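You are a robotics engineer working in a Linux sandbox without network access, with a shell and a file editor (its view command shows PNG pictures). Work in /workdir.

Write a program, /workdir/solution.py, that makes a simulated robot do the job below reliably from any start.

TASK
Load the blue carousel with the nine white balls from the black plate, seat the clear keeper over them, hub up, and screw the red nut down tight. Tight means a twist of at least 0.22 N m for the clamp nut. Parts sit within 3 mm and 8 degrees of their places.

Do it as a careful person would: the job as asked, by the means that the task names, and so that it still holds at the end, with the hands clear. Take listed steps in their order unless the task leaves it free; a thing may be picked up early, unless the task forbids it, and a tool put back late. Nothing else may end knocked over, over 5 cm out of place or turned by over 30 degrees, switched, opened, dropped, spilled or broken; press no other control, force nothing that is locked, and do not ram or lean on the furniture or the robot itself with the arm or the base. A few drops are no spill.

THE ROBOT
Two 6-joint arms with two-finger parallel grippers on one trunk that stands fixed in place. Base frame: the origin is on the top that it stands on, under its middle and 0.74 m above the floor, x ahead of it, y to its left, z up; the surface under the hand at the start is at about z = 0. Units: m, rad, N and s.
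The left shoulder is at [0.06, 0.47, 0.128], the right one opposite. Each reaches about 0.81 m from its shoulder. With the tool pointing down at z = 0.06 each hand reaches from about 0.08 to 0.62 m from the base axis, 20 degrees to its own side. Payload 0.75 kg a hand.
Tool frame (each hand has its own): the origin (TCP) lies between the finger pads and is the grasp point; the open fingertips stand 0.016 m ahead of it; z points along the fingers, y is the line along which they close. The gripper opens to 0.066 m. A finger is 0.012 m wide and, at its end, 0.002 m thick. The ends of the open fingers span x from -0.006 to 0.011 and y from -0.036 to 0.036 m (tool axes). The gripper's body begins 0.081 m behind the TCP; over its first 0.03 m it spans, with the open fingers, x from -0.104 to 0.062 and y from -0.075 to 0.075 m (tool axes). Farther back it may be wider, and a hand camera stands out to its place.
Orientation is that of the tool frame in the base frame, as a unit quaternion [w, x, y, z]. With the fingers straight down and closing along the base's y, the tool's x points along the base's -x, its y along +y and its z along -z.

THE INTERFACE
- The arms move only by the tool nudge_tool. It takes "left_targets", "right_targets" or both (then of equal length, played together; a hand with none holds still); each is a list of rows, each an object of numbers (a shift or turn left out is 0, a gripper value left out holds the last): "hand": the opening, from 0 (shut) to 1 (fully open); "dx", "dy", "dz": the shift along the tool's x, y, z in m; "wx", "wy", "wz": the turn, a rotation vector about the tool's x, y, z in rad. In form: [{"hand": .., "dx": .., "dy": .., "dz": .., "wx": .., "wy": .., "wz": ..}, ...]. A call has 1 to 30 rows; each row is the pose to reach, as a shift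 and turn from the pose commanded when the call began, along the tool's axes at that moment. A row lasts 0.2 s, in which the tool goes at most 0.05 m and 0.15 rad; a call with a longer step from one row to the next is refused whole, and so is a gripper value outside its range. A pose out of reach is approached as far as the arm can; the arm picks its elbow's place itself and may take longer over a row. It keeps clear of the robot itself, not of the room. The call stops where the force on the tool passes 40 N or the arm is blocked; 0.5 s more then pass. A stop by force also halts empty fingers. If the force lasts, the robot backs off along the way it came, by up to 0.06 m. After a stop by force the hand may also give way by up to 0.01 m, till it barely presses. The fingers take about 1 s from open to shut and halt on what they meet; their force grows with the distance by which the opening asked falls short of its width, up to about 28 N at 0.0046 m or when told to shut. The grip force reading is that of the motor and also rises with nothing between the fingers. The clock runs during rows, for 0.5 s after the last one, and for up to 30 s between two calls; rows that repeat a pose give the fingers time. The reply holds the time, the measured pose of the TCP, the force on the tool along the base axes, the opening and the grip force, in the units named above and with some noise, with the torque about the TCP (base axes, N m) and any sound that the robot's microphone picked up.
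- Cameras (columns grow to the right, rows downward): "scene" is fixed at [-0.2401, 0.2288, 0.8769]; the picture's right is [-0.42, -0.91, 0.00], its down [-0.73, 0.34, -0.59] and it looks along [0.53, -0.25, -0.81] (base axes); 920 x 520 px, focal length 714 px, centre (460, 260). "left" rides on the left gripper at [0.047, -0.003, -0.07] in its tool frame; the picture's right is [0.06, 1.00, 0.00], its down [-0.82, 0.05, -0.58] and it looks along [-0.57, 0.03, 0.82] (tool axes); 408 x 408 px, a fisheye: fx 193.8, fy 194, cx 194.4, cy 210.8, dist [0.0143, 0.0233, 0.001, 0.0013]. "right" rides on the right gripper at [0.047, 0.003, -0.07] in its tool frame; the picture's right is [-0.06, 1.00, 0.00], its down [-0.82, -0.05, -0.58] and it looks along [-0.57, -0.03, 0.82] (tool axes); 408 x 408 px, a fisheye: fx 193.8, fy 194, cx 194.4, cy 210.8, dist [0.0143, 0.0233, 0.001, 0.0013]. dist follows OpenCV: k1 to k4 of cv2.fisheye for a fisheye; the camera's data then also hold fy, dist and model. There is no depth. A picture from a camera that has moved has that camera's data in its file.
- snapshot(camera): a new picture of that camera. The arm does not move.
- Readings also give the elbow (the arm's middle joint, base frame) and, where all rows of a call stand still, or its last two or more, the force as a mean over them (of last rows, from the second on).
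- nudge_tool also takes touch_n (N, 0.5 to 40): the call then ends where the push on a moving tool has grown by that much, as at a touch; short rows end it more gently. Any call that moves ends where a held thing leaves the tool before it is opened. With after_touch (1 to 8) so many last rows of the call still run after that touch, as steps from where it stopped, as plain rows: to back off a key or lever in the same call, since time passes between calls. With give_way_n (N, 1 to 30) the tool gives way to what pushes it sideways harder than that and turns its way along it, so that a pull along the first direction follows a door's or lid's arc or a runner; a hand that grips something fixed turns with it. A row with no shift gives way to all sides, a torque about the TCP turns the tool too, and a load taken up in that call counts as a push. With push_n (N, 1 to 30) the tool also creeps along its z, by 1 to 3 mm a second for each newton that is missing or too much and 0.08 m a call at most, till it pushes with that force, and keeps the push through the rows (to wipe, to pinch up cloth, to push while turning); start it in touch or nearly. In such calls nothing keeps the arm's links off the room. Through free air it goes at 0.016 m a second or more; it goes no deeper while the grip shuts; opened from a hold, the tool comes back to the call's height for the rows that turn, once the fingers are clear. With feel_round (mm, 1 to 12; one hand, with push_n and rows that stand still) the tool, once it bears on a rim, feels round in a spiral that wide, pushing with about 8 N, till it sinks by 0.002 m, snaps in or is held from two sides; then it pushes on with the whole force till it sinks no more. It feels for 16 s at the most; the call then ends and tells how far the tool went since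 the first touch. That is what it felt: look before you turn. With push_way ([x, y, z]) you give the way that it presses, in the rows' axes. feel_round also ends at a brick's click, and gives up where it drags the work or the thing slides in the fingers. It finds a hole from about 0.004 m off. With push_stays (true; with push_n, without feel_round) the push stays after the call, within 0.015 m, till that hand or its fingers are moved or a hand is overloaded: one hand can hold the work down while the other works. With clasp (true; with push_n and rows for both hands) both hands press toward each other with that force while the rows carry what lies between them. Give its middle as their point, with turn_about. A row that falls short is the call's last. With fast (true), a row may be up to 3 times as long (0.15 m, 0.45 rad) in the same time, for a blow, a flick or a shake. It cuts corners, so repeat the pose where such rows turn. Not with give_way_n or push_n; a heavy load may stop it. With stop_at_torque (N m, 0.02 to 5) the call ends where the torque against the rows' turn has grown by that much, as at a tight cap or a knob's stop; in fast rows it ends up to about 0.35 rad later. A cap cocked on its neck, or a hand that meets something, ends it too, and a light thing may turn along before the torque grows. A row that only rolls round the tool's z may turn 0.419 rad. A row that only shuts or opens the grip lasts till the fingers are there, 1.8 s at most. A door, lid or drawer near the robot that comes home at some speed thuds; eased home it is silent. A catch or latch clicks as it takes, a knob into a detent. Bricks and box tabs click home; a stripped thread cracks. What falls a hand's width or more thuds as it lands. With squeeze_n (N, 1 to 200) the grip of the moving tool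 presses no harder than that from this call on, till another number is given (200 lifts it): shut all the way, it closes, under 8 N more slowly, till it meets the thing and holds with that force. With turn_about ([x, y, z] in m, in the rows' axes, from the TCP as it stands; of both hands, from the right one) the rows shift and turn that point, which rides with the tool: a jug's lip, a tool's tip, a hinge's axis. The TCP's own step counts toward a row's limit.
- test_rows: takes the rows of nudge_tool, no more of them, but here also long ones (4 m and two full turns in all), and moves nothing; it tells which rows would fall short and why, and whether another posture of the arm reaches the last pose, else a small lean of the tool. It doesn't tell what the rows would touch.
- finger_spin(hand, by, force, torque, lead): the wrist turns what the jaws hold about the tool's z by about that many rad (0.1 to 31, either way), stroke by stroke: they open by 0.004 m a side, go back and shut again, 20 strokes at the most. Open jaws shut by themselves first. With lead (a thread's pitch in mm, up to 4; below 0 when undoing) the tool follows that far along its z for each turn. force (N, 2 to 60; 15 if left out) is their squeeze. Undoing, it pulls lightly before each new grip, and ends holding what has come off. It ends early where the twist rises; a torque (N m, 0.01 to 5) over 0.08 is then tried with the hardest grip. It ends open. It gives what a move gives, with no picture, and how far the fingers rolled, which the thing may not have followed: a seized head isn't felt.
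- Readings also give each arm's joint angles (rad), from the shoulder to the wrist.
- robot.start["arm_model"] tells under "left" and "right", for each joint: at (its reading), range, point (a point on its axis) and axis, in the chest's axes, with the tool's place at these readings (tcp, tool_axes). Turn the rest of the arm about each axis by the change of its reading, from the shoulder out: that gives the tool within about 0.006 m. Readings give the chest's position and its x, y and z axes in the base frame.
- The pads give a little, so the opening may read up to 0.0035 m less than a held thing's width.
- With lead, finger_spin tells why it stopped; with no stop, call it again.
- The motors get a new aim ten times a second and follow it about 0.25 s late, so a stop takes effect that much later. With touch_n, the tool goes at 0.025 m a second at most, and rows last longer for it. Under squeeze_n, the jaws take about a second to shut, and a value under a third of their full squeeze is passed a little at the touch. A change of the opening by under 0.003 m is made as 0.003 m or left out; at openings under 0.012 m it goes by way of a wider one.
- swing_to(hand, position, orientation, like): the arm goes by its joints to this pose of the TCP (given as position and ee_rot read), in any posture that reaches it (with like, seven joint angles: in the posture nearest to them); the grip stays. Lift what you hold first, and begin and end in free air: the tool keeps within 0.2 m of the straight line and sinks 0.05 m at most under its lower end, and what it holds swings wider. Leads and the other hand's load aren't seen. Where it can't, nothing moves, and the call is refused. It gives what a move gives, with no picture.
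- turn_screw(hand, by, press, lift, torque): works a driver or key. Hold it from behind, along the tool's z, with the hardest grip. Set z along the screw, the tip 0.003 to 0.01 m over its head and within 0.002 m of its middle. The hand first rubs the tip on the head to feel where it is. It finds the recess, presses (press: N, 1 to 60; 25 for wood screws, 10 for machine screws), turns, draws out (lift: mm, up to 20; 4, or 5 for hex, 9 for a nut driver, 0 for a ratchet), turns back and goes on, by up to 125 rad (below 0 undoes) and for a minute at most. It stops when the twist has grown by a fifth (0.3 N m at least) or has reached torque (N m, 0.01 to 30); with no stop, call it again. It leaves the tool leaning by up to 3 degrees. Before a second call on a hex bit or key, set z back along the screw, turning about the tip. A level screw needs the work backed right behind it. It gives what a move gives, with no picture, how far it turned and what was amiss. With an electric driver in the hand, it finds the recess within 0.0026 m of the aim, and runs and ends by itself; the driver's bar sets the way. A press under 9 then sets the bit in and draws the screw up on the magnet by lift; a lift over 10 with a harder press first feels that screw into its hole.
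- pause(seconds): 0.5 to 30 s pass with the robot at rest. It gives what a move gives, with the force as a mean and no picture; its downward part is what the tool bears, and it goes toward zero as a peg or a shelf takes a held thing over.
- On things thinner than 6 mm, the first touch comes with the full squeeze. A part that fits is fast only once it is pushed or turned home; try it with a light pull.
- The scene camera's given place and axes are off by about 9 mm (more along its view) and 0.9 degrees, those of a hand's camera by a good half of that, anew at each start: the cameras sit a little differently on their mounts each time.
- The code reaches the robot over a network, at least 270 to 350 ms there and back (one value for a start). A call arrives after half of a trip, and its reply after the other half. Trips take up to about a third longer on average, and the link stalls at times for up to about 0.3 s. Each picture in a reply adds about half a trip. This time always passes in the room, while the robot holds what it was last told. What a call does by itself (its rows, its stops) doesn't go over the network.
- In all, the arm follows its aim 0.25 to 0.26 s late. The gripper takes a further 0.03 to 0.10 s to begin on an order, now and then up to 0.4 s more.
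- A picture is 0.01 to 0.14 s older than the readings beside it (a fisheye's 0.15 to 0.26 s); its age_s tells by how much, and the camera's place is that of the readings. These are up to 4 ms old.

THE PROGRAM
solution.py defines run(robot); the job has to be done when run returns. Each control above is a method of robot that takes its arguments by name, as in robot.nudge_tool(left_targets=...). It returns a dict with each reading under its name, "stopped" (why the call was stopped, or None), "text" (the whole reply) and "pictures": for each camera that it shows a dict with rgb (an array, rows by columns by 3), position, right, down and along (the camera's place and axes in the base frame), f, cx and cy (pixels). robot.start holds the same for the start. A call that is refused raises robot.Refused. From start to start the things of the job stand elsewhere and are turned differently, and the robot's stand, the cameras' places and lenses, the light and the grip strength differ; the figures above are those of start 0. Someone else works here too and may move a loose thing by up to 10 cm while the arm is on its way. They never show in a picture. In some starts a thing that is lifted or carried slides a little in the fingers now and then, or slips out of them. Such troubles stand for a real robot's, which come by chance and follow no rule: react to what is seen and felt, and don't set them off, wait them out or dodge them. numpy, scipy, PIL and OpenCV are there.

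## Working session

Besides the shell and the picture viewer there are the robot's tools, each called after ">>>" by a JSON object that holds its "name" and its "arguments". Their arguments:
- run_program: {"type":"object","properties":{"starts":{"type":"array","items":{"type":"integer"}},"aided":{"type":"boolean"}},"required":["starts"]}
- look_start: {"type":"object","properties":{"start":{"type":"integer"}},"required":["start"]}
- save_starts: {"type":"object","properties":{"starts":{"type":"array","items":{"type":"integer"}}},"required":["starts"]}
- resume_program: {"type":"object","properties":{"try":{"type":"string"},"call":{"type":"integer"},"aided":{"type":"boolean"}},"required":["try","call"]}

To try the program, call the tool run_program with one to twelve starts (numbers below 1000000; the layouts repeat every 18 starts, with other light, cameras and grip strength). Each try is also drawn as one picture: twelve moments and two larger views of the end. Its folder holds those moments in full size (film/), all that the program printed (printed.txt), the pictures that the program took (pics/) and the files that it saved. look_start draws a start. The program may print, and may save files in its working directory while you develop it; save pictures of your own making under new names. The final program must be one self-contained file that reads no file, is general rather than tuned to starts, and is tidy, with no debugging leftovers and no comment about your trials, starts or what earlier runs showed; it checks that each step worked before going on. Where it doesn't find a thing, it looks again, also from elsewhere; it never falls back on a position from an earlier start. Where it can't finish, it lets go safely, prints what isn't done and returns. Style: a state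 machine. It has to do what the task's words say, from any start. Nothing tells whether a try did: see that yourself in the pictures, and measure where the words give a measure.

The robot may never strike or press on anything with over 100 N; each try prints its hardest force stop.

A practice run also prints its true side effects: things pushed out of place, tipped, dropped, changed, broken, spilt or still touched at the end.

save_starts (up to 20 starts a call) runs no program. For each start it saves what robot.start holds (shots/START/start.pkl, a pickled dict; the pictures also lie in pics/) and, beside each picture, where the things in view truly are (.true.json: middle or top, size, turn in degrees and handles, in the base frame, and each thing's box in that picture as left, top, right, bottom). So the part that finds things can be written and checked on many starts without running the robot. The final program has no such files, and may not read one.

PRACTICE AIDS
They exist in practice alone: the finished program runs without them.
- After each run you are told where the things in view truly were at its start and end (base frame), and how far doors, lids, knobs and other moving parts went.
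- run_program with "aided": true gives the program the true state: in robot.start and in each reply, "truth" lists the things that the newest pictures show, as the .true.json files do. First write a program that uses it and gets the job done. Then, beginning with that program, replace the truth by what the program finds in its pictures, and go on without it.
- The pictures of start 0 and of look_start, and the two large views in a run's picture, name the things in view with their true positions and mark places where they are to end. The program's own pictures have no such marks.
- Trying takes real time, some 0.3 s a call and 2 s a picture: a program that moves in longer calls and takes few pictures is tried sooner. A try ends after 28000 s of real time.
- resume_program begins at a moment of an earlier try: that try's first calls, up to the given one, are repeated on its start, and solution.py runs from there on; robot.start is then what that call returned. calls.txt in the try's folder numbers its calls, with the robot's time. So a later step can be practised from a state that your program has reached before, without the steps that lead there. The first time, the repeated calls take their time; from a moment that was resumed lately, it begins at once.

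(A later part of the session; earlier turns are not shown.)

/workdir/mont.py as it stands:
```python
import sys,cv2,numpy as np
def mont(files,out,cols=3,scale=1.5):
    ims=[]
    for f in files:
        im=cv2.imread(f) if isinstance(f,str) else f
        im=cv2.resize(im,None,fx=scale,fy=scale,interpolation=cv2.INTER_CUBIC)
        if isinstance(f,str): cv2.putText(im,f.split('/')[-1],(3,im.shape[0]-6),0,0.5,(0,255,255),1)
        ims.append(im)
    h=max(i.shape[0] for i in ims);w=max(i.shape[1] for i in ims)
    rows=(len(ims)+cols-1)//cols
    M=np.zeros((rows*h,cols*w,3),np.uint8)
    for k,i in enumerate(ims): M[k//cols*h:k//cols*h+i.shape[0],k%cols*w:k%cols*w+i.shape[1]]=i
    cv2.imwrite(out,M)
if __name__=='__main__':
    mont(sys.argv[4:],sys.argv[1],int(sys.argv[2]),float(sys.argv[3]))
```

>>> {"name": "run_program", "arguments": {"starts": [300,301,302,303,304,305,306,307,308,309,310,311], "aided": false}}

```text
start 300: the program ran to its end; ended at 581 s after 221 calls; force stops 0; side effects: none; picture: runs/023_start300/film.png
truly, at the start (base frame, m): scan carousel middle [0.191, -0.006, 0.041], turned -90.0 degrees; sample ball middle [0.238, 0.288, 0.031], turned -63.0 degrees; sample ball middle [0.269, 0.225, 0.031], turned -63.0 degrees; sample ball middle [0.301, 0.163, 0.031], turned -63.0 degrees; sample ball middle [0.3, 0.319, 0.031], turned -63.0 degrees; sample ball middle [0.332, 0.257, 0.031], turned -63.0 degrees; sample ball middle [0.363, 0.195, 0.031], turned -63.0 degrees; sample ball middle [0.362, 0.351, 0.031], turned -63.0 degrees; sample ball middle [0.394, 0.289, 0.031], turned -63.0 degrees; sample ball middle [0.426, 0.226, 0.031], turned -63.0 degrees; ball keeper middle [0.201, -0.296, 0.009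], turned -71.0 degrees; clamp nut middle [0.394, -0.106, 0.009], turned 170.0 degrees; pocket plate middle [0.332, 0.257, 0.008], turned -63.0 degrees; battery pack middle [0.258, -0.844, 0.014], turned -4.0 degrees
truly, at the end (base frame, m): scan carousel middle [0.191, -0.007, 0.041], turned -91.0 degrees; sample ball middle [0.12, -0.019, 0.031], turned -42.0 degrees; sample ball middle [0.168, 0.06, 0.031], turned -121.0 degrees; sample ball middle [0.237, -0.063, 0.031], turned -23.0 degrees; sample ball middle [0.144, -0.062, 0.031], turned -47.0 degrees; sample ball middle [0.13, 0.029, 0.031], turned -104.0 degrees; sample ball middle [0.19, -0.08, 0.031], turned -81.0 degrees; sample ball middle [0.217, 0.06, 0.031], turned -81.0 degrees; sample ball middle [0.262, -0.021, 0.031], turned -115.0 degrees; sample ball middle [0.254, 0.028, 0.031], turned -87.0 degrees; ball keeper middle [0.191, -0.008, 0.056], turned -51.0 degrees; clamp nut middle [0.191, -0.008, 0.073], turned 175.0 degrees; pocket plate middle [0.332, 0.257, 0.008], turned -63.0 degrees; battery pack middle [0.258, -0.844, 0.014], turned -4.0 degrees
The nut bore a twist of 0.40 N m.
Done.

start 301: the program ran to its end; ended at 627 s after 225 calls; force stops 0; side effects: none; picture: runs/023_start301/film.png
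truly, at the start (base frame, m): scan carousel middle [0.219, -0.06, 0.041], turned -89.0 degrees; sample ball middle [0.19, 0.276, 0.031], turned -99.0 degrees; sample ball middle [0.179, 0.206, 0.031], turned -99.0 degrees; sample ball middle [0.168, 0.137, 0.031], turned -99.0 degrees; sample ball middle [0.259, 0.265, 0.031], turned -99.0 degrees; sample ball middle [0.248, 0.196, 0.031], turned -99.0 degrees; sample ball middle [0.237, 0.126, 0.031], turned -99.0 degrees; sample ball middle [0.328, 0.254, 0.031], turned -99.0 degrees; sample ball middle [0.317, 0.185, 0.031], turned -99.0 degrees; sample ball middle [0.306, 0.115, 0.031], turned -99.0 degrees; ball keeper middle [0.213, -0.32, 0.009], turned -98.0 degrees; clamp nut middle [0.367, -0.21, 0.009], turned 177.0 degrees; pocket plate middle [0.248, 0.196, 0.008], turned -99.0 degrees
truly, at the end (base frame, m): scan carousel middle [0.219, -0.063, 0.041], turned -90.0 degrees; sample ball middle [0.157, -0.027, 0.031], turned -152.0 degrees; sample ball middle [0.173, -0.118, 0.031], turned -55.0 degrees; sample ball middle [0.148, -0.075, 0.031], turned -77.0 degrees; sample ball middle [0.194, 0.005, 0.031], turned -43.0 degrees; sample ball middle [0.244, 0.005, 0.031], turned -118.0 degrees; sample ball middle [0.265, -0.118, 0.031], turned -134.0 degrees; sample ball middle [0.281, -0.027, 0.031], turned -140.0 degrees; sample ball middle [0.219, -0.135, 0.031], turned -115.0 degrees; sample ball middle [0.29, -0.076, 0.031], turned -90.0 degrees; ball keeper middle [0.219, -0.062, 0.056], turned -90.0 degrees; clamp nut middle [0.219, -0.063, 0.073], turned -177.0 degrees; pocket plate middle [0.248, 0.196, 0.008], turned -99.0 degrees
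The nut bore a twist of 0.38 N m.
Done.

start 302: the program ran to its end; ended at 581 s after 212 calls; force stops 0; side effects: none; picture: runs/023_start302/film.png
truly, at the start (base frame, m): scan carousel middle [0.176, 0.005, 0.041], turned -89.0 degrees; sample ball middle [0.204, 0.304, 0.031], turned -94.0 degrees; sample ball middle [0.2, 0.234, 0.031], turned -94.0 degrees; sample ball middle [0.195, 0.165, 0.031], turned -94.0 degrees; sample ball middle [0.274, 0.3, 0.031], turned -94.0 degrees; sample ball middle [0.269, 0.23, 0.031], turned -94.0 degrees; sample ball middle [0.265, 0.16, 0.031], turned -94.0 degrees; sample ball middle [0.344, 0.295, 0.031], turned -94.0 degrees; sample ball middle [0.339, 0.226, 0.031], turned -94.0 degrees; sample ball middle [0.335, 0.156, 0.031], turned -94.0 degrees; ball keeper middle [0.067, -0.256, 0.009], turned -102.0 degrees; clamp nut middle [0.315, -0.15, 0.009], turned -171.0 degrees; pocket plate middle [0.269, 0.23, 0.008], turned -94.0 degrees
truly, at the end (base frame, m): scan carousel middle [0.177, 0.0, 0.041], turned -91.0 degrees; sample ball middle [0.222, -0.056, 0.031], turned -62.0 degrees; sample ball middle [0.176, -0.072, 0.031], turned -84.0 degrees; sample ball middle [0.106, -0.011, 0.031], turned -62.0 degrees; sample ball middle [0.24, 0.035, 0.031], turned -124.0 degrees; sample ball middle [0.248, -0.013, 0.031], turned -22.0 degrees; sample ball middle [0.202, 0.067, 0.031], turned -74.0 degrees; sample ball middle [0.153, 0.068, 0.031], turned -170.0 degrees; sample ball middle [0.13, -0.054, 0.031], turned -55.0 degrees; sample ball middle [0.115, 0.037, 0.031], turned -125.0 degrees; ball keeper middle [0.177, 0.0, 0.056], turned -131.0 degrees; clamp nut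 middle [0.177, 0.0, 0.073], turned -171.0 degrees; pocket plate middle [0.269, 0.23, 0.008], turned -94.0 degrees
The nut bore a twist of 0.42 N m.
Done.

start 303: the program ran to its end; ended at 620 s after 236 calls; force stops 0; side effects: none; picture: runs/023_start303/film.png
truly, at the start (base frame, m): scan carousel middle [0.238, 0.0, 0.041], turned -97.0 degrees; sample ball middle [0.211, 0.359, 0.031], turned -114.0 degrees; sample ball middle [0.182, 0.295, 0.031], turned -114.0 degrees; sample ball middle [0.153, 0.231, 0.031], turned -114.0 degrees; sample ball middle [0.274, 0.33, 0.031], turned -114.0 degrees; sample ball middle [0.246, 0.266, 0.031], turned -114.0 degrees; sample ball middle [0.217, 0.202, 0.031], turned -114.0 degrees; sample ball middle [0.338, 0.301, 0.031], turned -114.0 degrees; sample ball middle [0.31, 0.237, 0.031], turned -114.0 degrees; sample ball middle [0.281, 0.173, 0.031], turned -114.0 degrees; ball keeper middle [0.194, -0.255, 0.009], turned -110.0 degrees; clamp nut middle [0.443, -0.058, 0.009], turned -159.0 degrees; pocket plate middle [0.246, 0.266, 0.008], turned -114.0 degrees; battery pack middle [0.308, -0.844, 0.014], turned -4.0 degrees; turntable platter middle [0.222, -0.828, 0.005], turned -90.0 degrees
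truly, at the end (base frame, m): scan carousel middle [0.158, -0.05, 0.041], turned -100.0 degrees; sample ball middle [0.195, 0.012, 0.031], turned -127.0 degrees; sample ball middle [0.146, 0.021, 0.031], turned -63.0 degrees; sample ball middle [0.103, -0.096, 0.031], turned -92.0 degrees; sample ball middle [0.194, -0.113, 0.031], turned -104.0 degrees; sample ball middle [0.145, -0.121, 0.031], turned -133.0 degrees; sample ball middle [0.103, -0.003, 0.031], turned -23.0 degrees; sample ball middle [0.226, -0.075, 0.031], turned -179.0 degrees; sample ball middle [0.226, -0.026, 0.031], turned -167.0 degrees; sample ball middle [0.086, -0.05, 0.031], turned -80.0 degrees; ball keeper middle [0.159, -0.049, 0.056], turned -100.0 degrees; clamp nut middle [0.158, -0.05, 0.073], turned -152.0 degrees; pocket plate middle [0.246, 0.266, 0.008], turned -114.0 degrees; battery pack middle [0.308, -0.844, 0.014], turned -4.0 degrees; turntable platter middle [0.222, -0.828, 0.005], turned -90.0 degrees
check_pockets: the left hand's views of the carousel are unclear or disagree
The nut bore a twist of 0.39 N m.
Done.

start 304: the program ran to its end; ended at 605 s after 218 calls; force stops 0; side effects: none; picture: runs/023_start304/film.png
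truly, at the start (base frame, m): scan carousel middle [0.245, 0.063, 0.041], turned -88.0 degrees; sample ball middle [0.224, 0.37, 0.031], turned -80.0 degrees; sample ball middle [0.236, 0.301, 0.031], turned -80.0 degrees; sample ball middle [0.249, 0.232, 0.031], turned -80.0 degrees; sample ball middle [0.293, 0.383, 0.031], turned -80.0 degrees; sample ball middle [0.305, 0.314, 0.031], turned -80.0 degrees; sample ball middle [0.318, 0.245, 0.031], turned -80.0 degrees; sample ball middle [0.361, 0.395, 0.031], turned -80.0 degrees; sample ball middle [0.374, 0.326, 0.031], turned -80.0 degrees; sample ball middle [0.387, 0.258, 0.031], turned -80.0 degrees; ball keeper middle [0.15, -0.243, 0.009], turned -50.0 degrees; clamp nut middle [0.27, -0.074, 0.009], turned 165.0 degrees; pocket plate middle [0.305, 0.314, 0.008], turned -80.0 degrees; battery pack middle [0.258, -0.794, 0.014], turned -4.0 degrees; turntable platter middle [0.172, -0.778, 0.005], turned -90.0 degrees; laser head middle [0.33, -0.856, 0.017], turned -90.0 degrees
truly, at the end (base frame, m): scan carousel middle [0.241, 0.068, 0.041], turned -92.0 degrees; sample ball middle [0.267, 0.135, 0.031], turned -93.0 degrees; sample ball middle [0.169, 0.058, 0.031], turned -93.0 degrees; sample ball middle [0.239, -0.004, 0.031], turned 8.0 degrees; sample ball middle [0.218, 0.136, 0.031], turned -169.0 degrees; sample ball middle [0.285, 0.012, 0.031], turned -117.0 degrees; sample ball middle [0.311, 0.054, 0.031], turned -15.0 degrees; sample ball middle [0.193, 0.014, 0.031], turned -72.0 degrees; sample ball middle [0.304, 0.102, 0.031], turned -153.0 degrees; sample ball middle [0.179, 0.106, 0.031], turned -118.0 degrees; ball keeper middle [0.241, 0.069, 0.056], turned -92.0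 degrees; clamp nut middle [0.241, 0.068, 0.073], turned 152.0 degrees; pocket plate middle [0.305, 0.314, 0.008], turned -80.0 degrees; battery pack middle [0.258, -0.794, 0.014], turned -4.0 degrees; turntable platter middle [0.172, -0.778, 0.005], turned -90.0 degrees; laser head middle [0.33, -0.856, 0.017], turned -90.0 degrees
The nut bore a twist of 0.41 N m.
Done.

start 305: the program ran to its end; ended at 573 s after 217 calls; force stops 0; side effects: none; picture: runs/023_start305/film.png
truly, at the start (base frame, m): scan carousel middle [0.222, -0.05, 0.041], turned -88.0 degrees; sample ball middle [0.103, 0.241, 0.031], turned -83.0 degrees; sample ball middle [0.112, 0.171, 0.031], turned -83.0 degrees; sample ball middle [0.121, 0.102, 0.031], turned -83.0 degrees; sample ball middle [0.173, 0.25, 0.031], turned -83.0 degrees; sample ball middle [0.181, 0.18, 0.031], turned -83.0 degrees; sample ball middle [0.19, 0.111, 0.031], turned -83.0 degrees; sample ball middle [0.242, 0.258, 0.031], turned -83.0 degrees; sample ball middle [0.251, 0.189, 0.031], turned -83.0 degrees; sample ball middle [0.259, 0.119, 0.031], turned -83.0 degrees; ball keeper middle [0.21, -0.299, 0.009], turned -86.0 degrees; clamp nut middle [0.366, -0.075, 0.009], turned 156.0 degrees; pocket plate middle [0.181, 0.18, 0.008], turned -83.0 degrees
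truly, at the end (base frame, m): scan carousel middle [0.222, -0.05, 0.041], turned -88.0 degrees; sample ball middle [0.158, -0.016, 0.031], turned -82.0 degrees; sample ball middle [0.195, 0.017, 0.031], turned 9.0 degrees; sample ball middle [0.27, -0.104, 0.031], turned -76.0 degrees; sample ball middle [0.283, -0.012, 0.031], turned -101.0 degrees; sample ball middle [0.152, -0.065, 0.031], turned -65.0 degrees; sample ball middle [0.244, 0.018, 0.031], turned -89.0 degrees; sample ball middle [0.178, -0.107, 0.031], turned -90.0 degrees; sample ball middle [0.225, -0.122, 0.031], turned -84.0 degrees; sample ball middle [0.293, -0.06, 0.031], turned -60.0 degrees; ball keeper middle [0.222, -0.049, 0.056], turned -48.0 degrees; clamp nut middle [0.222, -0.05, 0.073], turned 117.0 degrees; pocket plate middle [0.181, 0.18, 0.008], turned -83.0 degrees
The nut bore a twist of 0.39 N m.
Done.

start 306: the program ran to its end; ended at 606 s after 223 calls; force stops 0; side effects: none; picture: runs/023_start306/film.png
truly, at the start (base frame, m): scan carousel middle [0.238, -0.023, 0.041], turned -86.0 degrees; sample ball middle [0.245, 0.286, 0.031], turned -96.0 degrees; sample ball middle [0.238, 0.217, 0.031], turned -96.0 degrees; sample ball middle [0.23, 0.147, 0.031], turned -96.0 degrees; sample ball middle [0.315, 0.279, 0.031], turned -96.0 degrees; sample ball middle [0.307, 0.209, 0.031], turned -96.0 degrees; sample ball middle [0.3, 0.14, 0.031], turned -96.0 degrees; sample ball middle [0.385, 0.271, 0.031], turned -96.0 degrees; sample ball middle [0.377, 0.202, 0.031], turned -96.0 degrees; sample ball middle [0.37, 0.132, 0.031], turned -96.0 degrees; ball keeper middle [0.28, -0.289, 0.009], turned -52.0 degrees; clamp nut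 middle [0.395, -0.125, 0.009], turned -157.0 degrees; pocket plate middle [0.307, 0.209, 0.008], turned -96.0 degrees
truly, at the end (base frame, m): scan carousel middle [0.237, -0.023, 0.041], turned -87.0 degrees; sample ball middle [0.298, 0.016, 0.031], turned -126.0 degrees; sample ball middle [0.173, 0.009, 0.031], turned -142.0 degrees; sample ball middle [0.194, -0.081, 0.031], turned -41.0 degrees; sample ball middle [0.167, -0.04, 0.031], turned -154.0 degrees; sample ball middle [0.242, -0.095, 0.031], turned -105.0 degrees; sample ball middle [0.209, 0.043, 0.031], turned -114.0 degrees; sample ball middle [0.258, 0.046, 0.031], turned -98.0 degrees; sample ball middle [0.287, -0.076, 0.031], turned -64.0 degrees; sample ball middle [0.309, -0.032, 0.031], turned -132.0 degrees; ball keeper middle [0.238, -0.023, 0.056], turned -7.0 degrees; clamp nut middle [0.237, -0.023, 0.073], turned -158.0 degrees; pocket plate middle [0.307, 0.209, 0.008], turned -96.0 degrees; battery pack middle [0.308, -0.844, 0.014], turned -4.0 degrees; turntable platter middle [0.222, -0.828, 0.005], turned -90.0 degrees
The nut bore a twist of 0.41 N m.
Done.

start 307: the program ran to its end; ended at 587 s after 218 calls; force stops 0; side effects: none; picture: runs/023_start307/film.png
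truly, at the start (base frame, m): scan carousel middle [0.27, -0.01, 0.041], turned -92.0 degrees; sample ball middle [0.115, 0.294, 0.031], turned -82.0 degrees; sample ball middle [0.125, 0.225, 0.031], turned -82.0 degrees; sample ball middle [0.135, 0.156, 0.031], turned -82.0 degrees; sample ball middle [0.185, 0.304, 0.031], turned -82.0 degrees; sample ball middle [0.195, 0.235, 0.031], turned -82.0 degrees; sample ball middle [0.205, 0.166, 0.031], turned -82.0 degrees; sample ball middle [0.254, 0.314, 0.031], turned -82.0 degrees; sample ball middle [0.264, 0.245, 0.031], turned -82.0 degrees; sample ball middle [0.274, 0.176, 0.031], turned -82.0 degrees; ball keeper middle [0.237, -0.272, 0.009], turned -85.0 degrees; clamp nut middle [0.456, -0.114, 0.009], turned 165.0 degrees; pocket plate middle [0.195, 0.235, 0.008], turned -82.0 degrees; battery pack middle [0.308, -0.844, 0.014], turned -4.0 degrees; turntable platter middle [0.222, -0.828, 0.005], turned -90.0 degrees
truly, at the end (base frame, m): scan carousel middle [0.266, -0.002, 0.041], turned -97.0 degrees; sample ball middle [0.208, 0.041, 0.031], turned -123.0 degrees; sample ball middle [0.299, 0.061, 0.031], turned -70.0 degrees; sample ball middle [0.213, -0.051, 0.031], turned -30.0 degrees; sample ball middle [0.25, 0.068, 0.031], turned -71.0 degrees; sample ball middle [0.194, -0.006, 0.031], turned -99.0 degrees; sample ball middle [0.334, -0.024, 0.031], turned -116.0 degrees; sample ball middle [0.304, -0.063, 0.031], turned -135.0 degrees; sample ball middle [0.256, -0.074, 0.031], turned 3.0 degrees; sample ball middle [0.332, 0.025, 0.031], turned -128.0 degrees; ball keeper middle [0.266, -0.003, 0.056], turned -97.0 degrees; clamp nut middle [0.266, -0.003, 0.073], turned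 166.0 degrees; pocket plate middle [0.194, 0.235, 0.008], turned -82.0 degrees; battery pack middle [0.308, -0.844, 0.014], turned -4.0 degrees; turntable platter middle [0.222, -0.828, 0.005], turned -90.0 degrees
The nut bore a twist of 0.40 N m.
Done.

start 308: the program ran to its end; ended at 619 s after 229 calls; force stops 0; side effects: none; picture: runs/023_start308/film.png
truly, at the start (base frame, m): scan carousel middle [0.283, -0.056, 0.041], turned -87.0 degrees; sample ball middle [0.054, 0.243, 0.031], turned -94.0 degrees; sample ball middle [0.05, 0.173, 0.031], turned -94.0 degrees; sample ball middle [0.046, 0.104, 0.031], turned -94.0 degrees; sample ball middle [0.124, 0.239, 0.031], turned -94.0 degrees; sample ball middle [0.12, 0.169, 0.031], turned -94.0 degrees; sample ball middle [0.116, 0.099, 0.031], turned -94.0 degrees; sample ball middle [0.194, 0.235, 0.031], turned -94.0 degrees; sample ball middle [0.19, 0.165, 0.031], turned -94.0 degrees; sample ball middle [0.186, 0.095, 0.031], turned -94.0 degrees; ball keeper middle [0.249, -0.351, 0.009], turned -88.0 degrees; clamp nut middle [0.334, -0.208, 0.009], turned -164.0 degrees; pocket plate middle [0.12, 0.169, 0.008], turned -94.0 degrees
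truly, at the end (base frame, m): scan carousel middle [0.283, -0.056, 0.041], turned -87.0 degrees; sample ball middle [0.286, -0.128, 0.031], turned -135.0 degrees; sample ball middle [0.304, 0.012, 0.031], turned -55.0 degrees; sample ball middle [0.219, -0.023, 0.031], turned 108.0 degrees; sample ball middle [0.344, -0.017, 0.031], turned -111.0 degrees; sample ball middle [0.213, -0.072, 0.031], turned -65.0 degrees; sample ball middle [0.255, 0.01, 0.031], turned -19.0 degrees; sample ball middle [0.239, -0.114, 0.031], turned -127.0 degrees; sample ball middle [0.354, -0.066, 0.031], turned -104.0 degrees; sample ball middle [0.332, -0.109, 0.031], turned -102.0 degrees; ball keeper middle [0.283, -0.056, 0.056], turned -47.0 degrees; clamp nut middle [0.283, -0.056, 0.073], turned -176.0 degrees; pocket plate middle [0.12, 0.169, 0.008], turned -94.0 degrees
The nut bore a twist of 0.40 N m.
Done.

start 309: the program ran to its end; ended at 564 s after 205 calls; force stops 0; side effects: none; picture: runs/023_start309/film.png
truly, at the start (base frame, m): scan carousel middle [0.234, -0.033, 0.041], turned -101.0 degrees; sample ball middle [0.183, 0.27, 0.031], turned -82.0 degrees; sample ball middle [0.192, 0.2, 0.031], turned -82.0 degrees; sample ball middle [0.201, 0.131, 0.031], turned -82.0 degrees; sample ball middle [0.252, 0.279, 0.031], turned -82.0 degrees; sample ball middle [0.261, 0.21, 0.031], turned -82.0 degrees; sample ball middle [0.271, 0.14, 0.031], turned -82.0 degrees; sample ball middle [0.322, 0.288, 0.031], turned -82.0 degrees; sample ball middle [0.331, 0.219, 0.031], turned -82.0 degrees; sample ball middle [0.34, 0.149, 0.031], turned -82.0 degrees; ball keeper middle [0.296, -0.34, 0.009], turned -109.0 degrees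; clamp nut middle [0.43, -0.123, 0.009], turned -169.0 degrees; pocket plate middle [0.261, 0.21, 0.008], turned -82.0 degrees
truly, at the end (base frame, m): scan carousel middle [0.234, -0.036, 0.041], turned -102.0 degrees; sample ball middle [0.162, -0.033, 0.031], turned -70.0 degrees; sample ball middle [0.273, 0.024, 0.031], turned -89.0 degrees; sample ball middle [0.267, -0.1, 0.031], turned -120.0 degrees; sample ball middle [0.177, -0.08, 0.031], turned -61.0 degrees; sample ball middle [0.303, -0.015, 0.031], turned -133.0 degrees; sample ball middle [0.218, -0.107, 0.031], turned -64.0 degrees; sample ball middle [0.3, -0.064, 0.031], turned -143.0 degrees; sample ball middle [0.181, 0.012, 0.031], turned -4.0 degrees; sample ball middle [0.224, 0.035, 0.031], turned -80.0 degrees; ball keeper middle [0.234, -0.036, 0.056], turned -63.0 degrees; clamp nut middle [0.234, -0.036, 0.073], turned -180.0 degrees; pocket plate middle [0.262, 0.21, 0.008], turned -82.0 degrees
The nut bore a twist of 0.37 N m.
Done.

start 310: the program ran to its end; ended at 631 s after 222 calls; force stops 0; side effects: none; picture: runs/023_start310/film.png
truly, at the start (base frame, m): scan carousel middle [0.235, -0.013, 0.041], turned -90.0 degrees; sample ball middle [0.015, 0.264, 0.031], turned -58.0 degrees; sample ball middle [0.052, 0.204, 0.031], turned -58.0 degrees; sample ball middle [0.089, 0.145, 0.031], turned -58.0 degrees; sample ball middle [0.075, 0.301, 0.031], turned -58.0 degrees; sample ball middle [0.112, 0.242, 0.031], turned -58.0 degrees; sample ball middle [0.149, 0.182, 0.031], turned -58.0 degrees; sample ball middle [0.134, 0.338, 0.031], turned -58.0 degrees; sample ball middle [0.171, 0.279, 0.031], turned -58.0 degrees;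 sample ball middle [0.208, 0.219, 0.031], turned -58.0 degrees; ball keeper middle [0.206, -0.288, 0.009], turned -95.0 degrees; clamp nut middle [0.433, -0.036, 0.009], turned 167.0 degrees; battery pack middle [0.258, -0.844, 0.014], turned -4.0 degrees
truly, at the end (base frame, m): scan carousel middle [0.235, -0.012, 0.041], turned -90.0 degrees; sample ball middle [0.173, 0.024, 0.031], turned -30.0 degrees; sample ball middle [0.281, -0.068, 0.031], turned -39.0 degrees; sample ball middle [0.164, -0.025, 0.031], turned -30.0 degrees; sample ball middle [0.21, 0.055, 0.031], turned -74.0 degrees; sample ball middle [0.188, -0.068, 0.031], turned 11.0 degrees; sample ball middle [0.305, -0.026, 0.031], turned 73.0 degrees; sample ball middle [0.26, 0.055, 0.031], turned -34.0 degrees; sample ball middle [0.297, 0.023, 0.031], turned -105.0 degrees; sample ball middle [0.234, -0.085, 0.031], turned 52.0 degrees; ball keeper middle [0.235, -0.012, 0.056], turned -91.0 degrees; clamp nut middle [0.235, -0.013, 0.073], turned 107.0 degrees; pocket plate middle [0.112, 0.241, 0.008], turned -58.0 degrees; battery pack middle [0.258, -0.844, 0.014], turned -4.0 degrees
fetch_nut: the fingers missed the nut
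The nut bore a twist of 0.40 N m.
Done.

start 311: the program ran to its end; ended at 703 s after 251 calls; force stops 0; side effects: none; picture: runs/023_start311/film.png
truly, at the start (base frame, m): scan carousel middle [0.214, -0.047, 0.041], turned -92.0 degrees; sample ball middle [0.214, 0.242, 0.031], turned -86.0 degrees; sample ball middle [0.219, 0.172, 0.031], turned -86.0 degrees; sample ball middle [0.223, 0.102, 0.031], turned -86.0 degrees; sample ball middle [0.283, 0.247, 0.031], turned -86.0 degrees; sample ball middle [0.288, 0.177, 0.031], turned -86.0 degrees; sample ball middle [0.293, 0.107, 0.031], turned -86.0 degrees; sample ball middle [0.353, 0.251, 0.031], turned -86.0 degrees; sample ball middle [0.358, 0.182, 0.031], turned -86.0 degrees; sample ball middle [0.363, 0.112, 0.031], turned -86.0 degrees; ball keeper middle [0.283, -0.324, 0.009], turned -99.0 degrees; clamp nut middle [0.357, -0.151, 0.009], turned 149.0 degrees; pocket plate middle [0.288, 0.177, 0.008], turned -86.0 degrees
truly, at the end (base frame, m): scan carousel middle [0.213, -0.104, 0.041], turned -93.0 degrees; sample ball middle [0.277, -0.072, 0.031], turned -101.0 degrees; sample ball middle [0.241, -0.039, 0.031], turned -94.0 degrees; sample ball middle [0.192, -0.036, 0.031], turned -19.0 degrees; sample ball middle [0.208, -0.177, 0.031], turned 177.0 degrees; sample ball middle [0.163, -0.157, 0.031], turned -143.0 degrees; sample ball middle [0.141, -0.113, 0.031], turned -130.0 degrees; sample ball middle [0.256, -0.162, 0.031], turned -150.0 degrees; sample ball middle [0.283, -0.121, 0.031], turned -132.0 degrees; sample ball middle [0.152, -0.065, 0.031], turned -140.0 degrees; ball keeper middle [0.212, -0.104, 0.056], turned -53.0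 degrees; clamp nut middle [0.213, -0.105, 0.073], turned 168.0 degrees; pocket plate middle [0.288, 0.177, 0.008], turned -86.0 degrees
check_pockets: the left hand's views of the carousel are unclear or disagree
The nut bore a twist of 0.37 N m.
Done.
```

```bash
cd /workdir && python3 - <<'EOF'
import re
s=open('chk.py').read()
new='''D={
300:((191,-7,-91),[(120,-19),(168,60),(237,-63),(144,-62),(130,29),(190,-80),(217,60),(262,-21),(254,28)],(191,-8,56,-51),(191,-8,73)),
301:((219,-63,-90),[(157,-27),(173,-118),(148,-75),(194,5),(244,5),(265,-118),(281,-27),(219,-135),(290,-76)],(219,-62,56,-90),(219,-63,73)),
302:((177,0,-91),[(222,-56),(176,-72),(106,-11),(240,35),(248,-13),(202,67),(153,68),(130,-54),(115,37)],(177,0,56,-131),(177,0,73)),
303:((158,-50,-100),[(195,12),(146,21),(103,-96),(194,-113),(145,-121),(103,-3),(226,-75),(226,-26),(86,-50)],(159,-49,56,-100),(158,-50,73)),
304:((241,68,-92),[(267,135),(169,58),(239,-4),(218,136),(285,12),(311,54),(193,14),(304,102),(179,106)],(241,69,56,-92),(241,68,73)),
305:((222,-50,-88),[(158,-16),(195,17),(270,-104),(283,-12),(152,-65),(244,18),(178,-107),(225,-122),(293,-60)],(222,-49,56,-48),(222,-50,73)),
306:((237,-23,-87),[(298,16),(173,9),(194,-81),(167,-40),(242,-95),(209,43),(258,46),(287,-76),(309,-32)],(238,-23,56,-7),(237,-23,73)),
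307:((266,-2,-97),[(208,41),(299,61),(213,-51),(250,68),(194,-6),(334,-24),(304,-63),(256,-74),(332,25)],(266,-3,56,-97),(266,-3,73)),
308:((283,-56,-87),[(286,-128),(304,12),(219,-23),(344,-17),(213,-72),(255,10),(239,-114),(354,-66),(332,-109)],(283,-56,56,-47),(283,-56,73)),
309:((234,-36,-102),[(162,-33),(273,24),(267,-100),(177,-80),(303,-15),(218,-107),(300,-64),(181,12),(224,35)],(234,-36,56,-63),(234,-36,73)),
310:((235,-12,-90),[(173,24),(281,-68),(164,-25),(210,55),(188,-68),(305,-26),(260,55),(297,23),(234,-85)],(235,-12,56,-91),(235,-13,73)),
311:((213,-104,-93),[(277,-72),(241,-39),(192,-36),(208,-177),(163,-157),(141,-113),(256,-162),(283,-121),(152,-65)],(212,-104,56,-53),(213,-105,73)),
}
'''
i=s.index('D={');j=s.index('for s,')
open('chk.py','w').write(s[:i]+new+s[j:])
EOF
python3 chk.py; for s in 309 311; do tail -6 runs/023_start$s/calls.txt | tr '\n' ';'; echo; done; for s in 303 311; do ls runs/023_start$s/pics | grep png | head -9 | tr '\n' ' '; echo; ls runs/023_start$s/film | head -4| tr '\n' ' '; echo; done; ls runs/023_start310/pics | grep scene.png | tr '\n' ' '
python3 - <<'E'
import cv2,glob
from mont import mont
ims=[]
for s in range(300,312):
    f=sorted(glob.glob(f'/workdir/runs/023_start{s}/film/*.png'))[-1]
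    im=cv2.imread(f);im=cv2.resize(im,(480,int(480*im.shape[0]/im.shape[1])),interpolation=cv2.INTER_AREA)
    cv2.putText(im,str(s),(3,im.shape[0]-6),0,0.5,(0,255,255),1);ims.append(im)
mont(ims,'/workdir/pics/ends023.png',3,1)
E
```

```text
300 pockets 9 worst ball mm 1.3 keeper mm 1.0 deg 0 nut mm 1.0
301 pockets 9 worst ball mm 0.5 keeper mm 1.0 deg 0 nut mm 0.0
302 pockets 9 worst ball mm 0.8 keeper mm 0.0 deg 0 nut mm 0.0
303 pockets 9 worst ball mm 1.1 keeper mm 1.4 deg 0 nut mm 0.0
304 pockets 9 worst ball mm 1.1 keeper mm 1.0 deg 0 nut mm 0.0
305 pockets 9 worst ball mm 0.5 keeper mm 1.0 deg 0 nut mm 0.0
306 pockets 9 worst ball mm 1.2 keeper mm 1.0 deg 0 nut mm 0.0
307 pockets 9 worst ball mm 1.4 keeper mm 1.0 deg 0 nut mm 1.0
308 pockets 9 worst ball mm 1.3 keeper mm 0.0 deg 0 nut mm 0.0
309 pockets 9 worst ball mm 1.4 keeper mm 0.0 deg -1 nut mm 0.0
310 pockets 9 worst ball mm 1.8 keeper mm 0.0 deg -1 nut mm 1.0
311 pockets 9 worst ball mm 1.7 keeper mm 1.0 deg 0 nut mm 1.0
200 552.0 s pause;201 553.4 s pause;202 554.6 s nudge_tool;203 558.0 s nudge_tool;204 558.4 s snapshot;205 563.9 s nudge_tool;
246 692.4 s pause;247 693.7 s nudge_tool;248 696.4 s nudge_tool;249 696.8 s snapshot;250 701.1 s nudge_tool;251 703.0 s nudge_tool;
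000_left.png 000_right.png 000_scene.png 001_scene.png 005_left.png 007_left.png 008_scene.png 010_left.png 013_left.png 
00_0s.png 01_22s.png 02_57s.png 03_93s.png 
000_left.png 000_right.png 000_scene.png 001_scene.png 008_left.png 010_left.png 011_scene.png 013_left.png 016_left.png 
00_0s.png 01_19s.png 02_61s.png 03_92s.png 
000_scene.png 001_scene.png 130_scene.png 160_scene.png 168_scene.png 
```

View /workdir/pics/ends023.png

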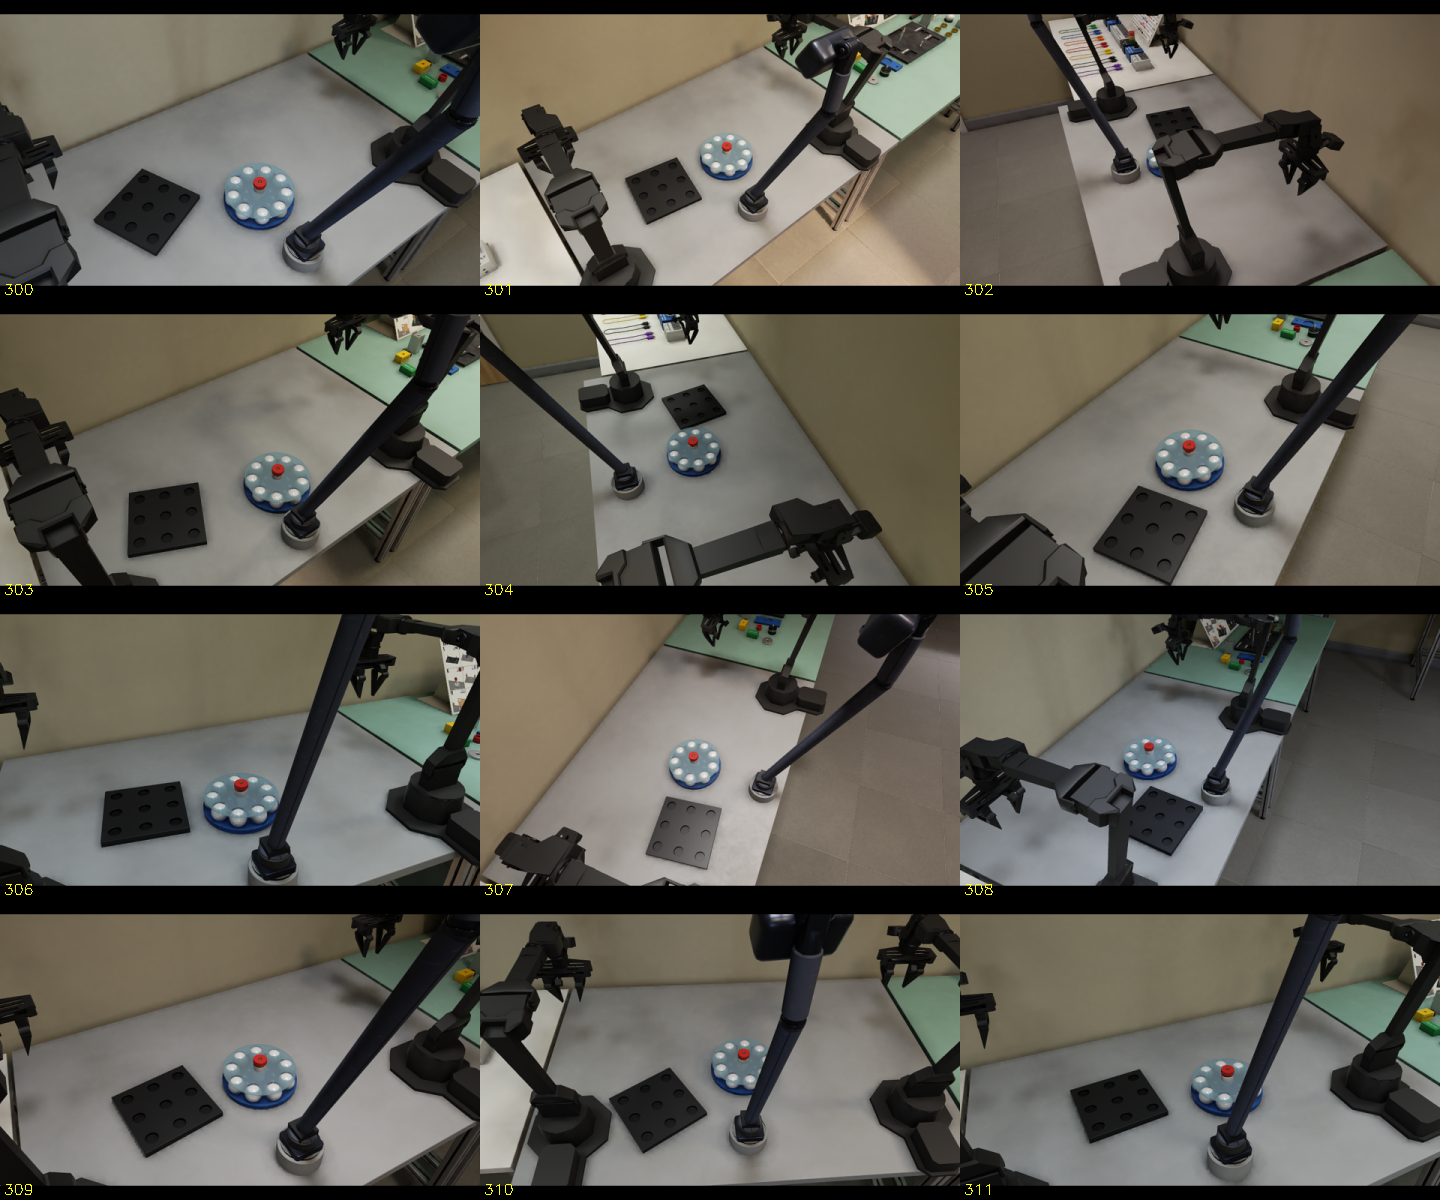

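```bash
cd /workdir && python3 - <<'E'
import cv2
from mont import mont
ims=[]
for s,fs in ((303,('001','008')),(311,('001','011')),(310,('160','168'))):
    for f in fs:
        im=cv2.imread(f'runs/023_start{s}/pics/{f}_scene.png');im=cv2.resize(im,None,fx=.65,fy=.65,interpolation=cv2.INTER_AREA)
        cv2.putText(im,f'{s} {f}',(3,im.shape[0]-6),0,0.6,(0,255,255),2);ims.append(im)
mont(ims,'pics/rec023.png',2,1)
E
cat > solution.py <<'EOF'
import numpy as np
def run(robot):
    s=min(('left','right'),key=lambda s:robot.start[s+'_position'][2])
    def yaws():
        t={x['name']:x for x in robot.snapshot(camera=s).get('truth',[])}
        return [t.get(n,{}).get('yaw') for n in ('clamp nut','scan carousel')]
    def show(r,tag):
        T=np.mean([robot.pause(seconds=0.5)[s+'_wrist_torque'][2] for _ in range(6)])
        print(tag,'q',r[s+'_joint angles'][6],'Tz %.2f'%T,yaws())
    go=lambda rows: robot.nudge_tool(**{s+'_targets':rows})
    show(go([{'hand':0}]),s)
    for k in range(12): show(go([{'wz':-0.03},{'wz':-0.06}]),k)
    go([{'hand':0.7}])
EOF
```

```text
(no output)
```

>>> {"name": "resume_program", "arguments": {"try": "023_start309", "call": 202, "aided": true}}

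```text
start 309: the program ran to its end; ended at 682 s after 105 calls; force stops 0; side effects: none; picture: runs/024_start309/film.png
truly, at the start (base frame, m): scan carousel middle [0.234, -0.033, 0.041], turned -101.0 degrees; sample ball middle [0.183, 0.27, 0.031], turned -82.0 degrees; sample ball middle [0.192, 0.2, 0.031], turned -82.0 degrees; sample ball middle [0.201, 0.131, 0.031], turned -82.0 degrees; sample ball middle [0.252, 0.279, 0.031], turned -82.0 degrees; sample ball middle [0.261, 0.21, 0.031], turned -82.0 degrees; sample ball middle [0.271, 0.14, 0.031], turned -82.0 degrees; sample ball middle [0.322, 0.288, 0.031], turned -82.0 degrees; sample ball middle [0.331, 0.219, 0.031], turned -82.0 degrees; sample ball middle [0.34, 0.149, 0.031], turned -82.0 degrees; ball keeper middle [0.296, -0.34, 0.009], turned -109.0 degrees; clamp nut middle [0.43, -0.123, 0.009], turned -169.0 degrees; pocket plate middle [0.261, 0.21, 0.008], turned -82.0 degrees
truly, at the end (base frame, m): scan carousel middle [0.234, -0.037, 0.041], turned -102.0 degrees; sample ball middle [0.162, -0.034, 0.031], turned -70.0 degrees; sample ball middle [0.272, 0.024, 0.031], turned -89.0 degrees; sample ball middle [0.267, -0.101, 0.031], turned -120.0 degrees; sample ball middle [0.177, -0.081, 0.031], turned -60.0 degrees; sample ball middle [0.302, -0.015, 0.031], turned -133.0 degrees; sample ball middle [0.218, -0.107, 0.031], turned -64.0 degrees; sample ball middle [0.3, -0.064, 0.031], turned -142.0 degrees; sample ball middle [0.18, 0.011, 0.031], turned -3.0 degrees; sample ball middle [0.224, 0.034, 0.031], turned -79.0 degrees; ball keeper middle [0.234, -0.036, 0.056], turned -62.0 degrees; clamp nut middle [0.234, -0.037, 0.073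], turned -142.0 degrees; pocket plate middle [0.262, 0.21, 0.008], turned -82.0 degrees
right q 1.997 Tz 0.03 [-180.0, -102.0]
0 q 1.976 Tz -0.21 [-179.0, -102.0]
1 q 1.923 Tz -0.27 [-176.0, -102.0]
2 q 1.859 Tz -0.24 [-173.0, -102.0]
3 q 1.792 Tz -0.19 [-170.0, -102.0]
4 q 1.724 Tz -0.13 [-166.0, -102.0]
5 q 1.656 Tz -0.05 [-162.0, -102.0]
6 q 1.6 Tz -0.13 [-159.0, -102.0]
7 q 1.539 Tz -0.12 [-156.0, -102.0]
8 q 1.471 Tz -0.14 [-152.0, -102.0]
9 q 1.414 Tz -0.09 [-149.0, -102.0]
10 q 1.349 Tz -0.12 [-145.0, -102.0]
11 q 1.29 Tz -0.10 [-142.0, -102.0]
```

>>> {"name": "resume_program", "arguments": {"try": "023_start311", "call": 247, "aided": true}}

```text
start 311: the program ran to its end; ended at 827 s after 105 calls; force stops 0; side effects: none; picture: runs/025_start311/film.png
truly, at the start (base frame, m): scan carousel middle [0.214, -0.047, 0.041], turned -92.0 degrees; sample ball middle [0.214, 0.242, 0.031], turned -86.0 degrees; sample ball middle [0.219, 0.172, 0.031], turned -86.0 degrees; sample ball middle [0.223, 0.102, 0.031], turned -86.0 degrees; sample ball middle [0.283, 0.247, 0.031], turned -86.0 degrees; sample ball middle [0.288, 0.177, 0.031], turned -86.0 degrees; sample ball middle [0.293, 0.107, 0.031], turned -86.0 degrees; sample ball middle [0.353, 0.251, 0.031], turned -86.0 degrees; sample ball middle [0.358, 0.182, 0.031], turned -86.0 degrees; sample ball middle [0.363, 0.112, 0.031], turned -86.0 degrees; ball keeper middle [0.283, -0.324, 0.009], turned -99.0 degrees; clamp nut middle [0.357, -0.151, 0.009], turned 149.0 degrees; pocket plate middle [0.288, 0.177, 0.008], turned -86.0 degrees
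truly, at the end (base frame, m): scan carousel middle [0.212, -0.105, 0.041], turned -93.0 degrees; sample ball middle [0.277, -0.072, 0.031], turned -101.0 degrees; sample ball middle [0.241, -0.039, 0.031], turned -94.0 degrees; sample ball middle [0.191, -0.036, 0.031], turned -19.0 degrees; sample ball middle [0.209, -0.177, 0.031], turned 177.0 degrees; sample ball middle [0.163, -0.158, 0.031], turned -143.0 degrees; sample ball middle [0.141, -0.114, 0.031], turned -130.0 degrees; sample ball middle [0.256, -0.162, 0.031], turned -150.0 degrees; sample ball middle [0.283, -0.121, 0.031], turned -132.0 degrees; sample ball middle [0.152, -0.066, 0.031], turned -140.0 degrees; ball keeper middle [0.212, -0.104, 0.056], turned -53.0 degrees; clamp nut middle [0.212, -0.105, 0.073], turned -156.0 degrees; pocket plate middle [0.288, 0.177, 0.008], turned -86.0 degrees
right q 2.232 Tz 0.01 [168.0, -93.0]
0 q 2.203 Tz -0.15 [168.0, -93.0]
1 q 2.162 Tz -0.25 [170.0, -93.0]
2 q 2.107 Tz -0.24 [172.0, -93.0]
3 q 2.04 Tz -0.20 [176.0, -93.0]
4 q 1.972 Tz -0.17 [179.0, -93.0]
5 q 1.902 Tz -0.12 [-177.0, -93.0]
6 q 1.847 Tz -0.12 [-174.0, -93.0]
7 q 1.777 Tz -0.09 [-170.0, -93.0]
8 q 1.721 Tz -0.10 [-167.0, -93.0]
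9 q 1.639 Tz -0.02 [-163.0, -93.0]
10 q 1.585 Tz -0.07 [-160.0, -93.0]
11 q 1.524 Tz -0.06 [-156.0, -93.0]
```

```bash
cd /workdir && cp final_023.py solution.py && md5sum solution.py runs/023_start311/solution.py
```

```text
41b0d162df276c32a9ba6ee93a2b3149  solution.py
41b0d162df276c32a9ba6ee93a2b3149  runs/023_start311/solution.py
```

View /workdir/pics/rec023.png

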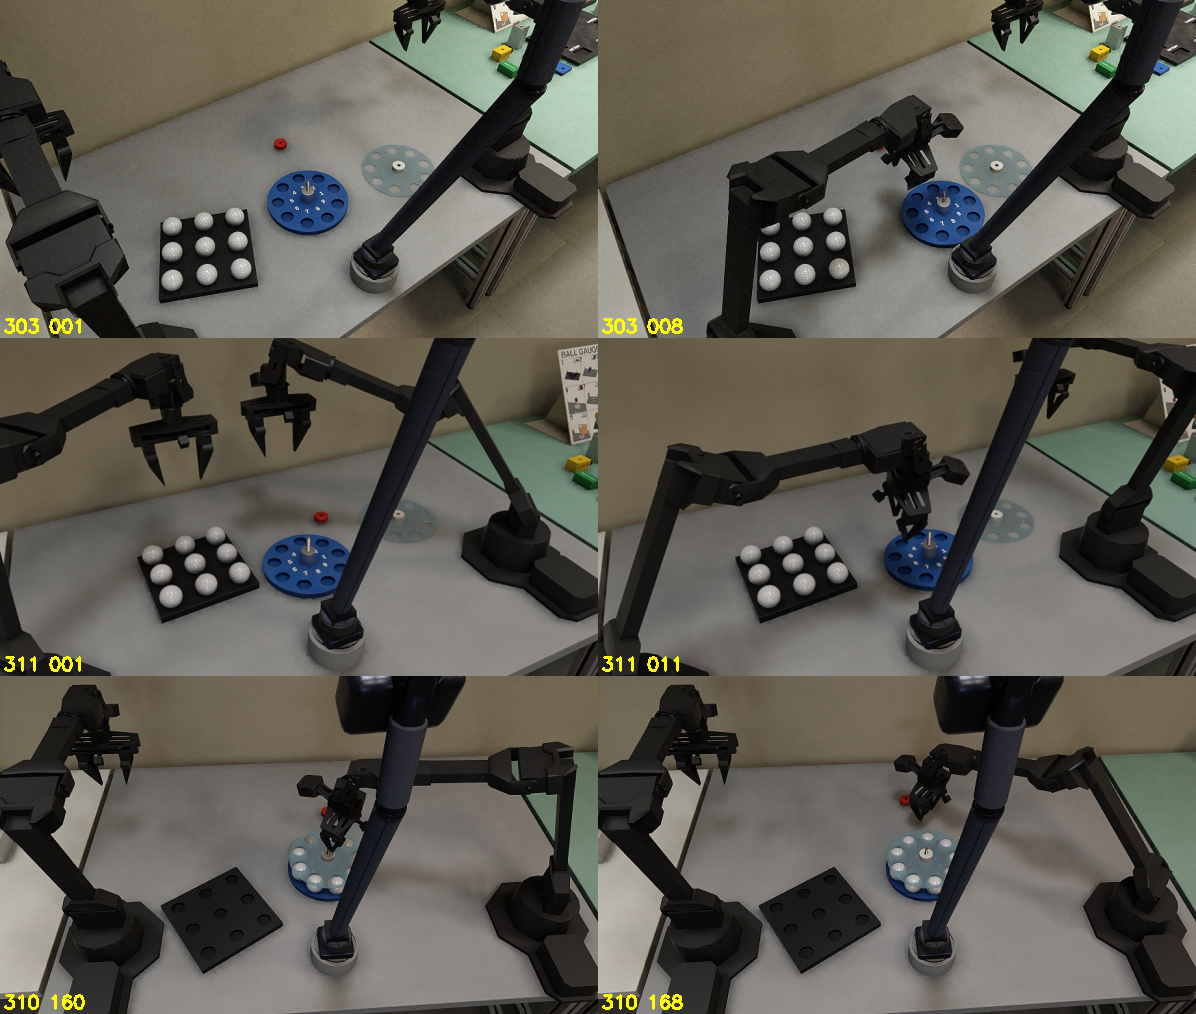

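```bash
cd /workdir && grep -E "^  #" runs/022_start4218/log.txt | tail -4 | cut -c1-150; tail -6 runs/022_start4218/calls.txt | tr '\n' ';'; cat > solution.py <<'EOF'
import numpy as np
def run(robot):
    s=min(('left','right'),key=lambda s:robot.start[s+'_position'][2])
    st=dict(cmd=0.0,q0=robot.start[s+'_joint angles'][6])
    def yaws():
        t={x['name']:x for x in robot.snapshot(camera=s).get('truth',[])}
        return [t.get(n,{}).get('yaw') for n in ('clamp nut','scan carousel')]
    def go(a,n=4,look=False,tag=''):
        r=robot.nudge_tool(**{s+'_targets':[{'wz':a/2},{'wz':a}]});st['cmd']+=a
        T=np.mean([robot.pause(seconds=0.5)[s+'_wrist_torque'][2] for _ in range(n)])
        q=r[s+'_joint angles'][6]-st['q0']
        extra=[k for k in r if 'sound' in k or 'heard' in k]
        print(tag,'q %.3f lag %.3f T %.2f'%(q,st['cmd']-q,T),yaws() if look else '',[r[k] for k in extra] or '',r['stopped'] or '')
    for a in [-.08]*4+[.08]*4: go(a,8,tag='empty%+d'%np.sign(a))
    robot.nudge_tool(**{s+'_targets':[{'hand':0}]});robot.nudge_tool(**{s+'_targets':[{'hand':0}]})
    for a in [.015]*4+[-.008]*7: go(a,4,tag='hyst')
    for k in range(9): go(.08,4,True,'on')
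    robot.nudge_tool(**{s+'_targets':[{'hand':0.7}]})
EOF
```

```text
  #210 t=579.1 r nudge_tool {'right_targets': 1} at [ 0.2925 -0.0172  0.083  -0.9791 -0.0001  0.0025] w 0.0460 g 0.0 q3 1.1900 F [-0.8 -0.5 -2.8] Tz 0
  #211 t=582.5 r nudge_tool {'right_targets': 13} at [ 0.2986 -0.0327  0.1247 -1.2008  0.1368  0.0545] w 0.0460 g 0.1 q3 1.2900 F [-2.4 -3.7 -4.3] Tz 
  #213 t=587.3 r nudge_tool {'right_targets': 15} at [ 0.3513 -0.4228  0.2098 -0.1309  0.0158  0.0031] w 0.0460 g 0.0 q3 1.8600 F [ 1.4  0.5 -6.7] Tz 
  #214 t=589.5 r nudge_tool {'right_targets': 7} at [ 0.3592 -0.47    0.2204 -0.0019 -0.0007 -0.0003] w 0.0460 g 0.0 q3 1.8200 F [ 0.9 -1.1 -1.9] Tz 0
209 577.6 s snapshot;210 579.1 s nudge_tool;211 582.5 s nudge_tool;212 582.9 s snapshot;213 587.3 s nudge_tool;214 589.5 s nudge_tool;
```

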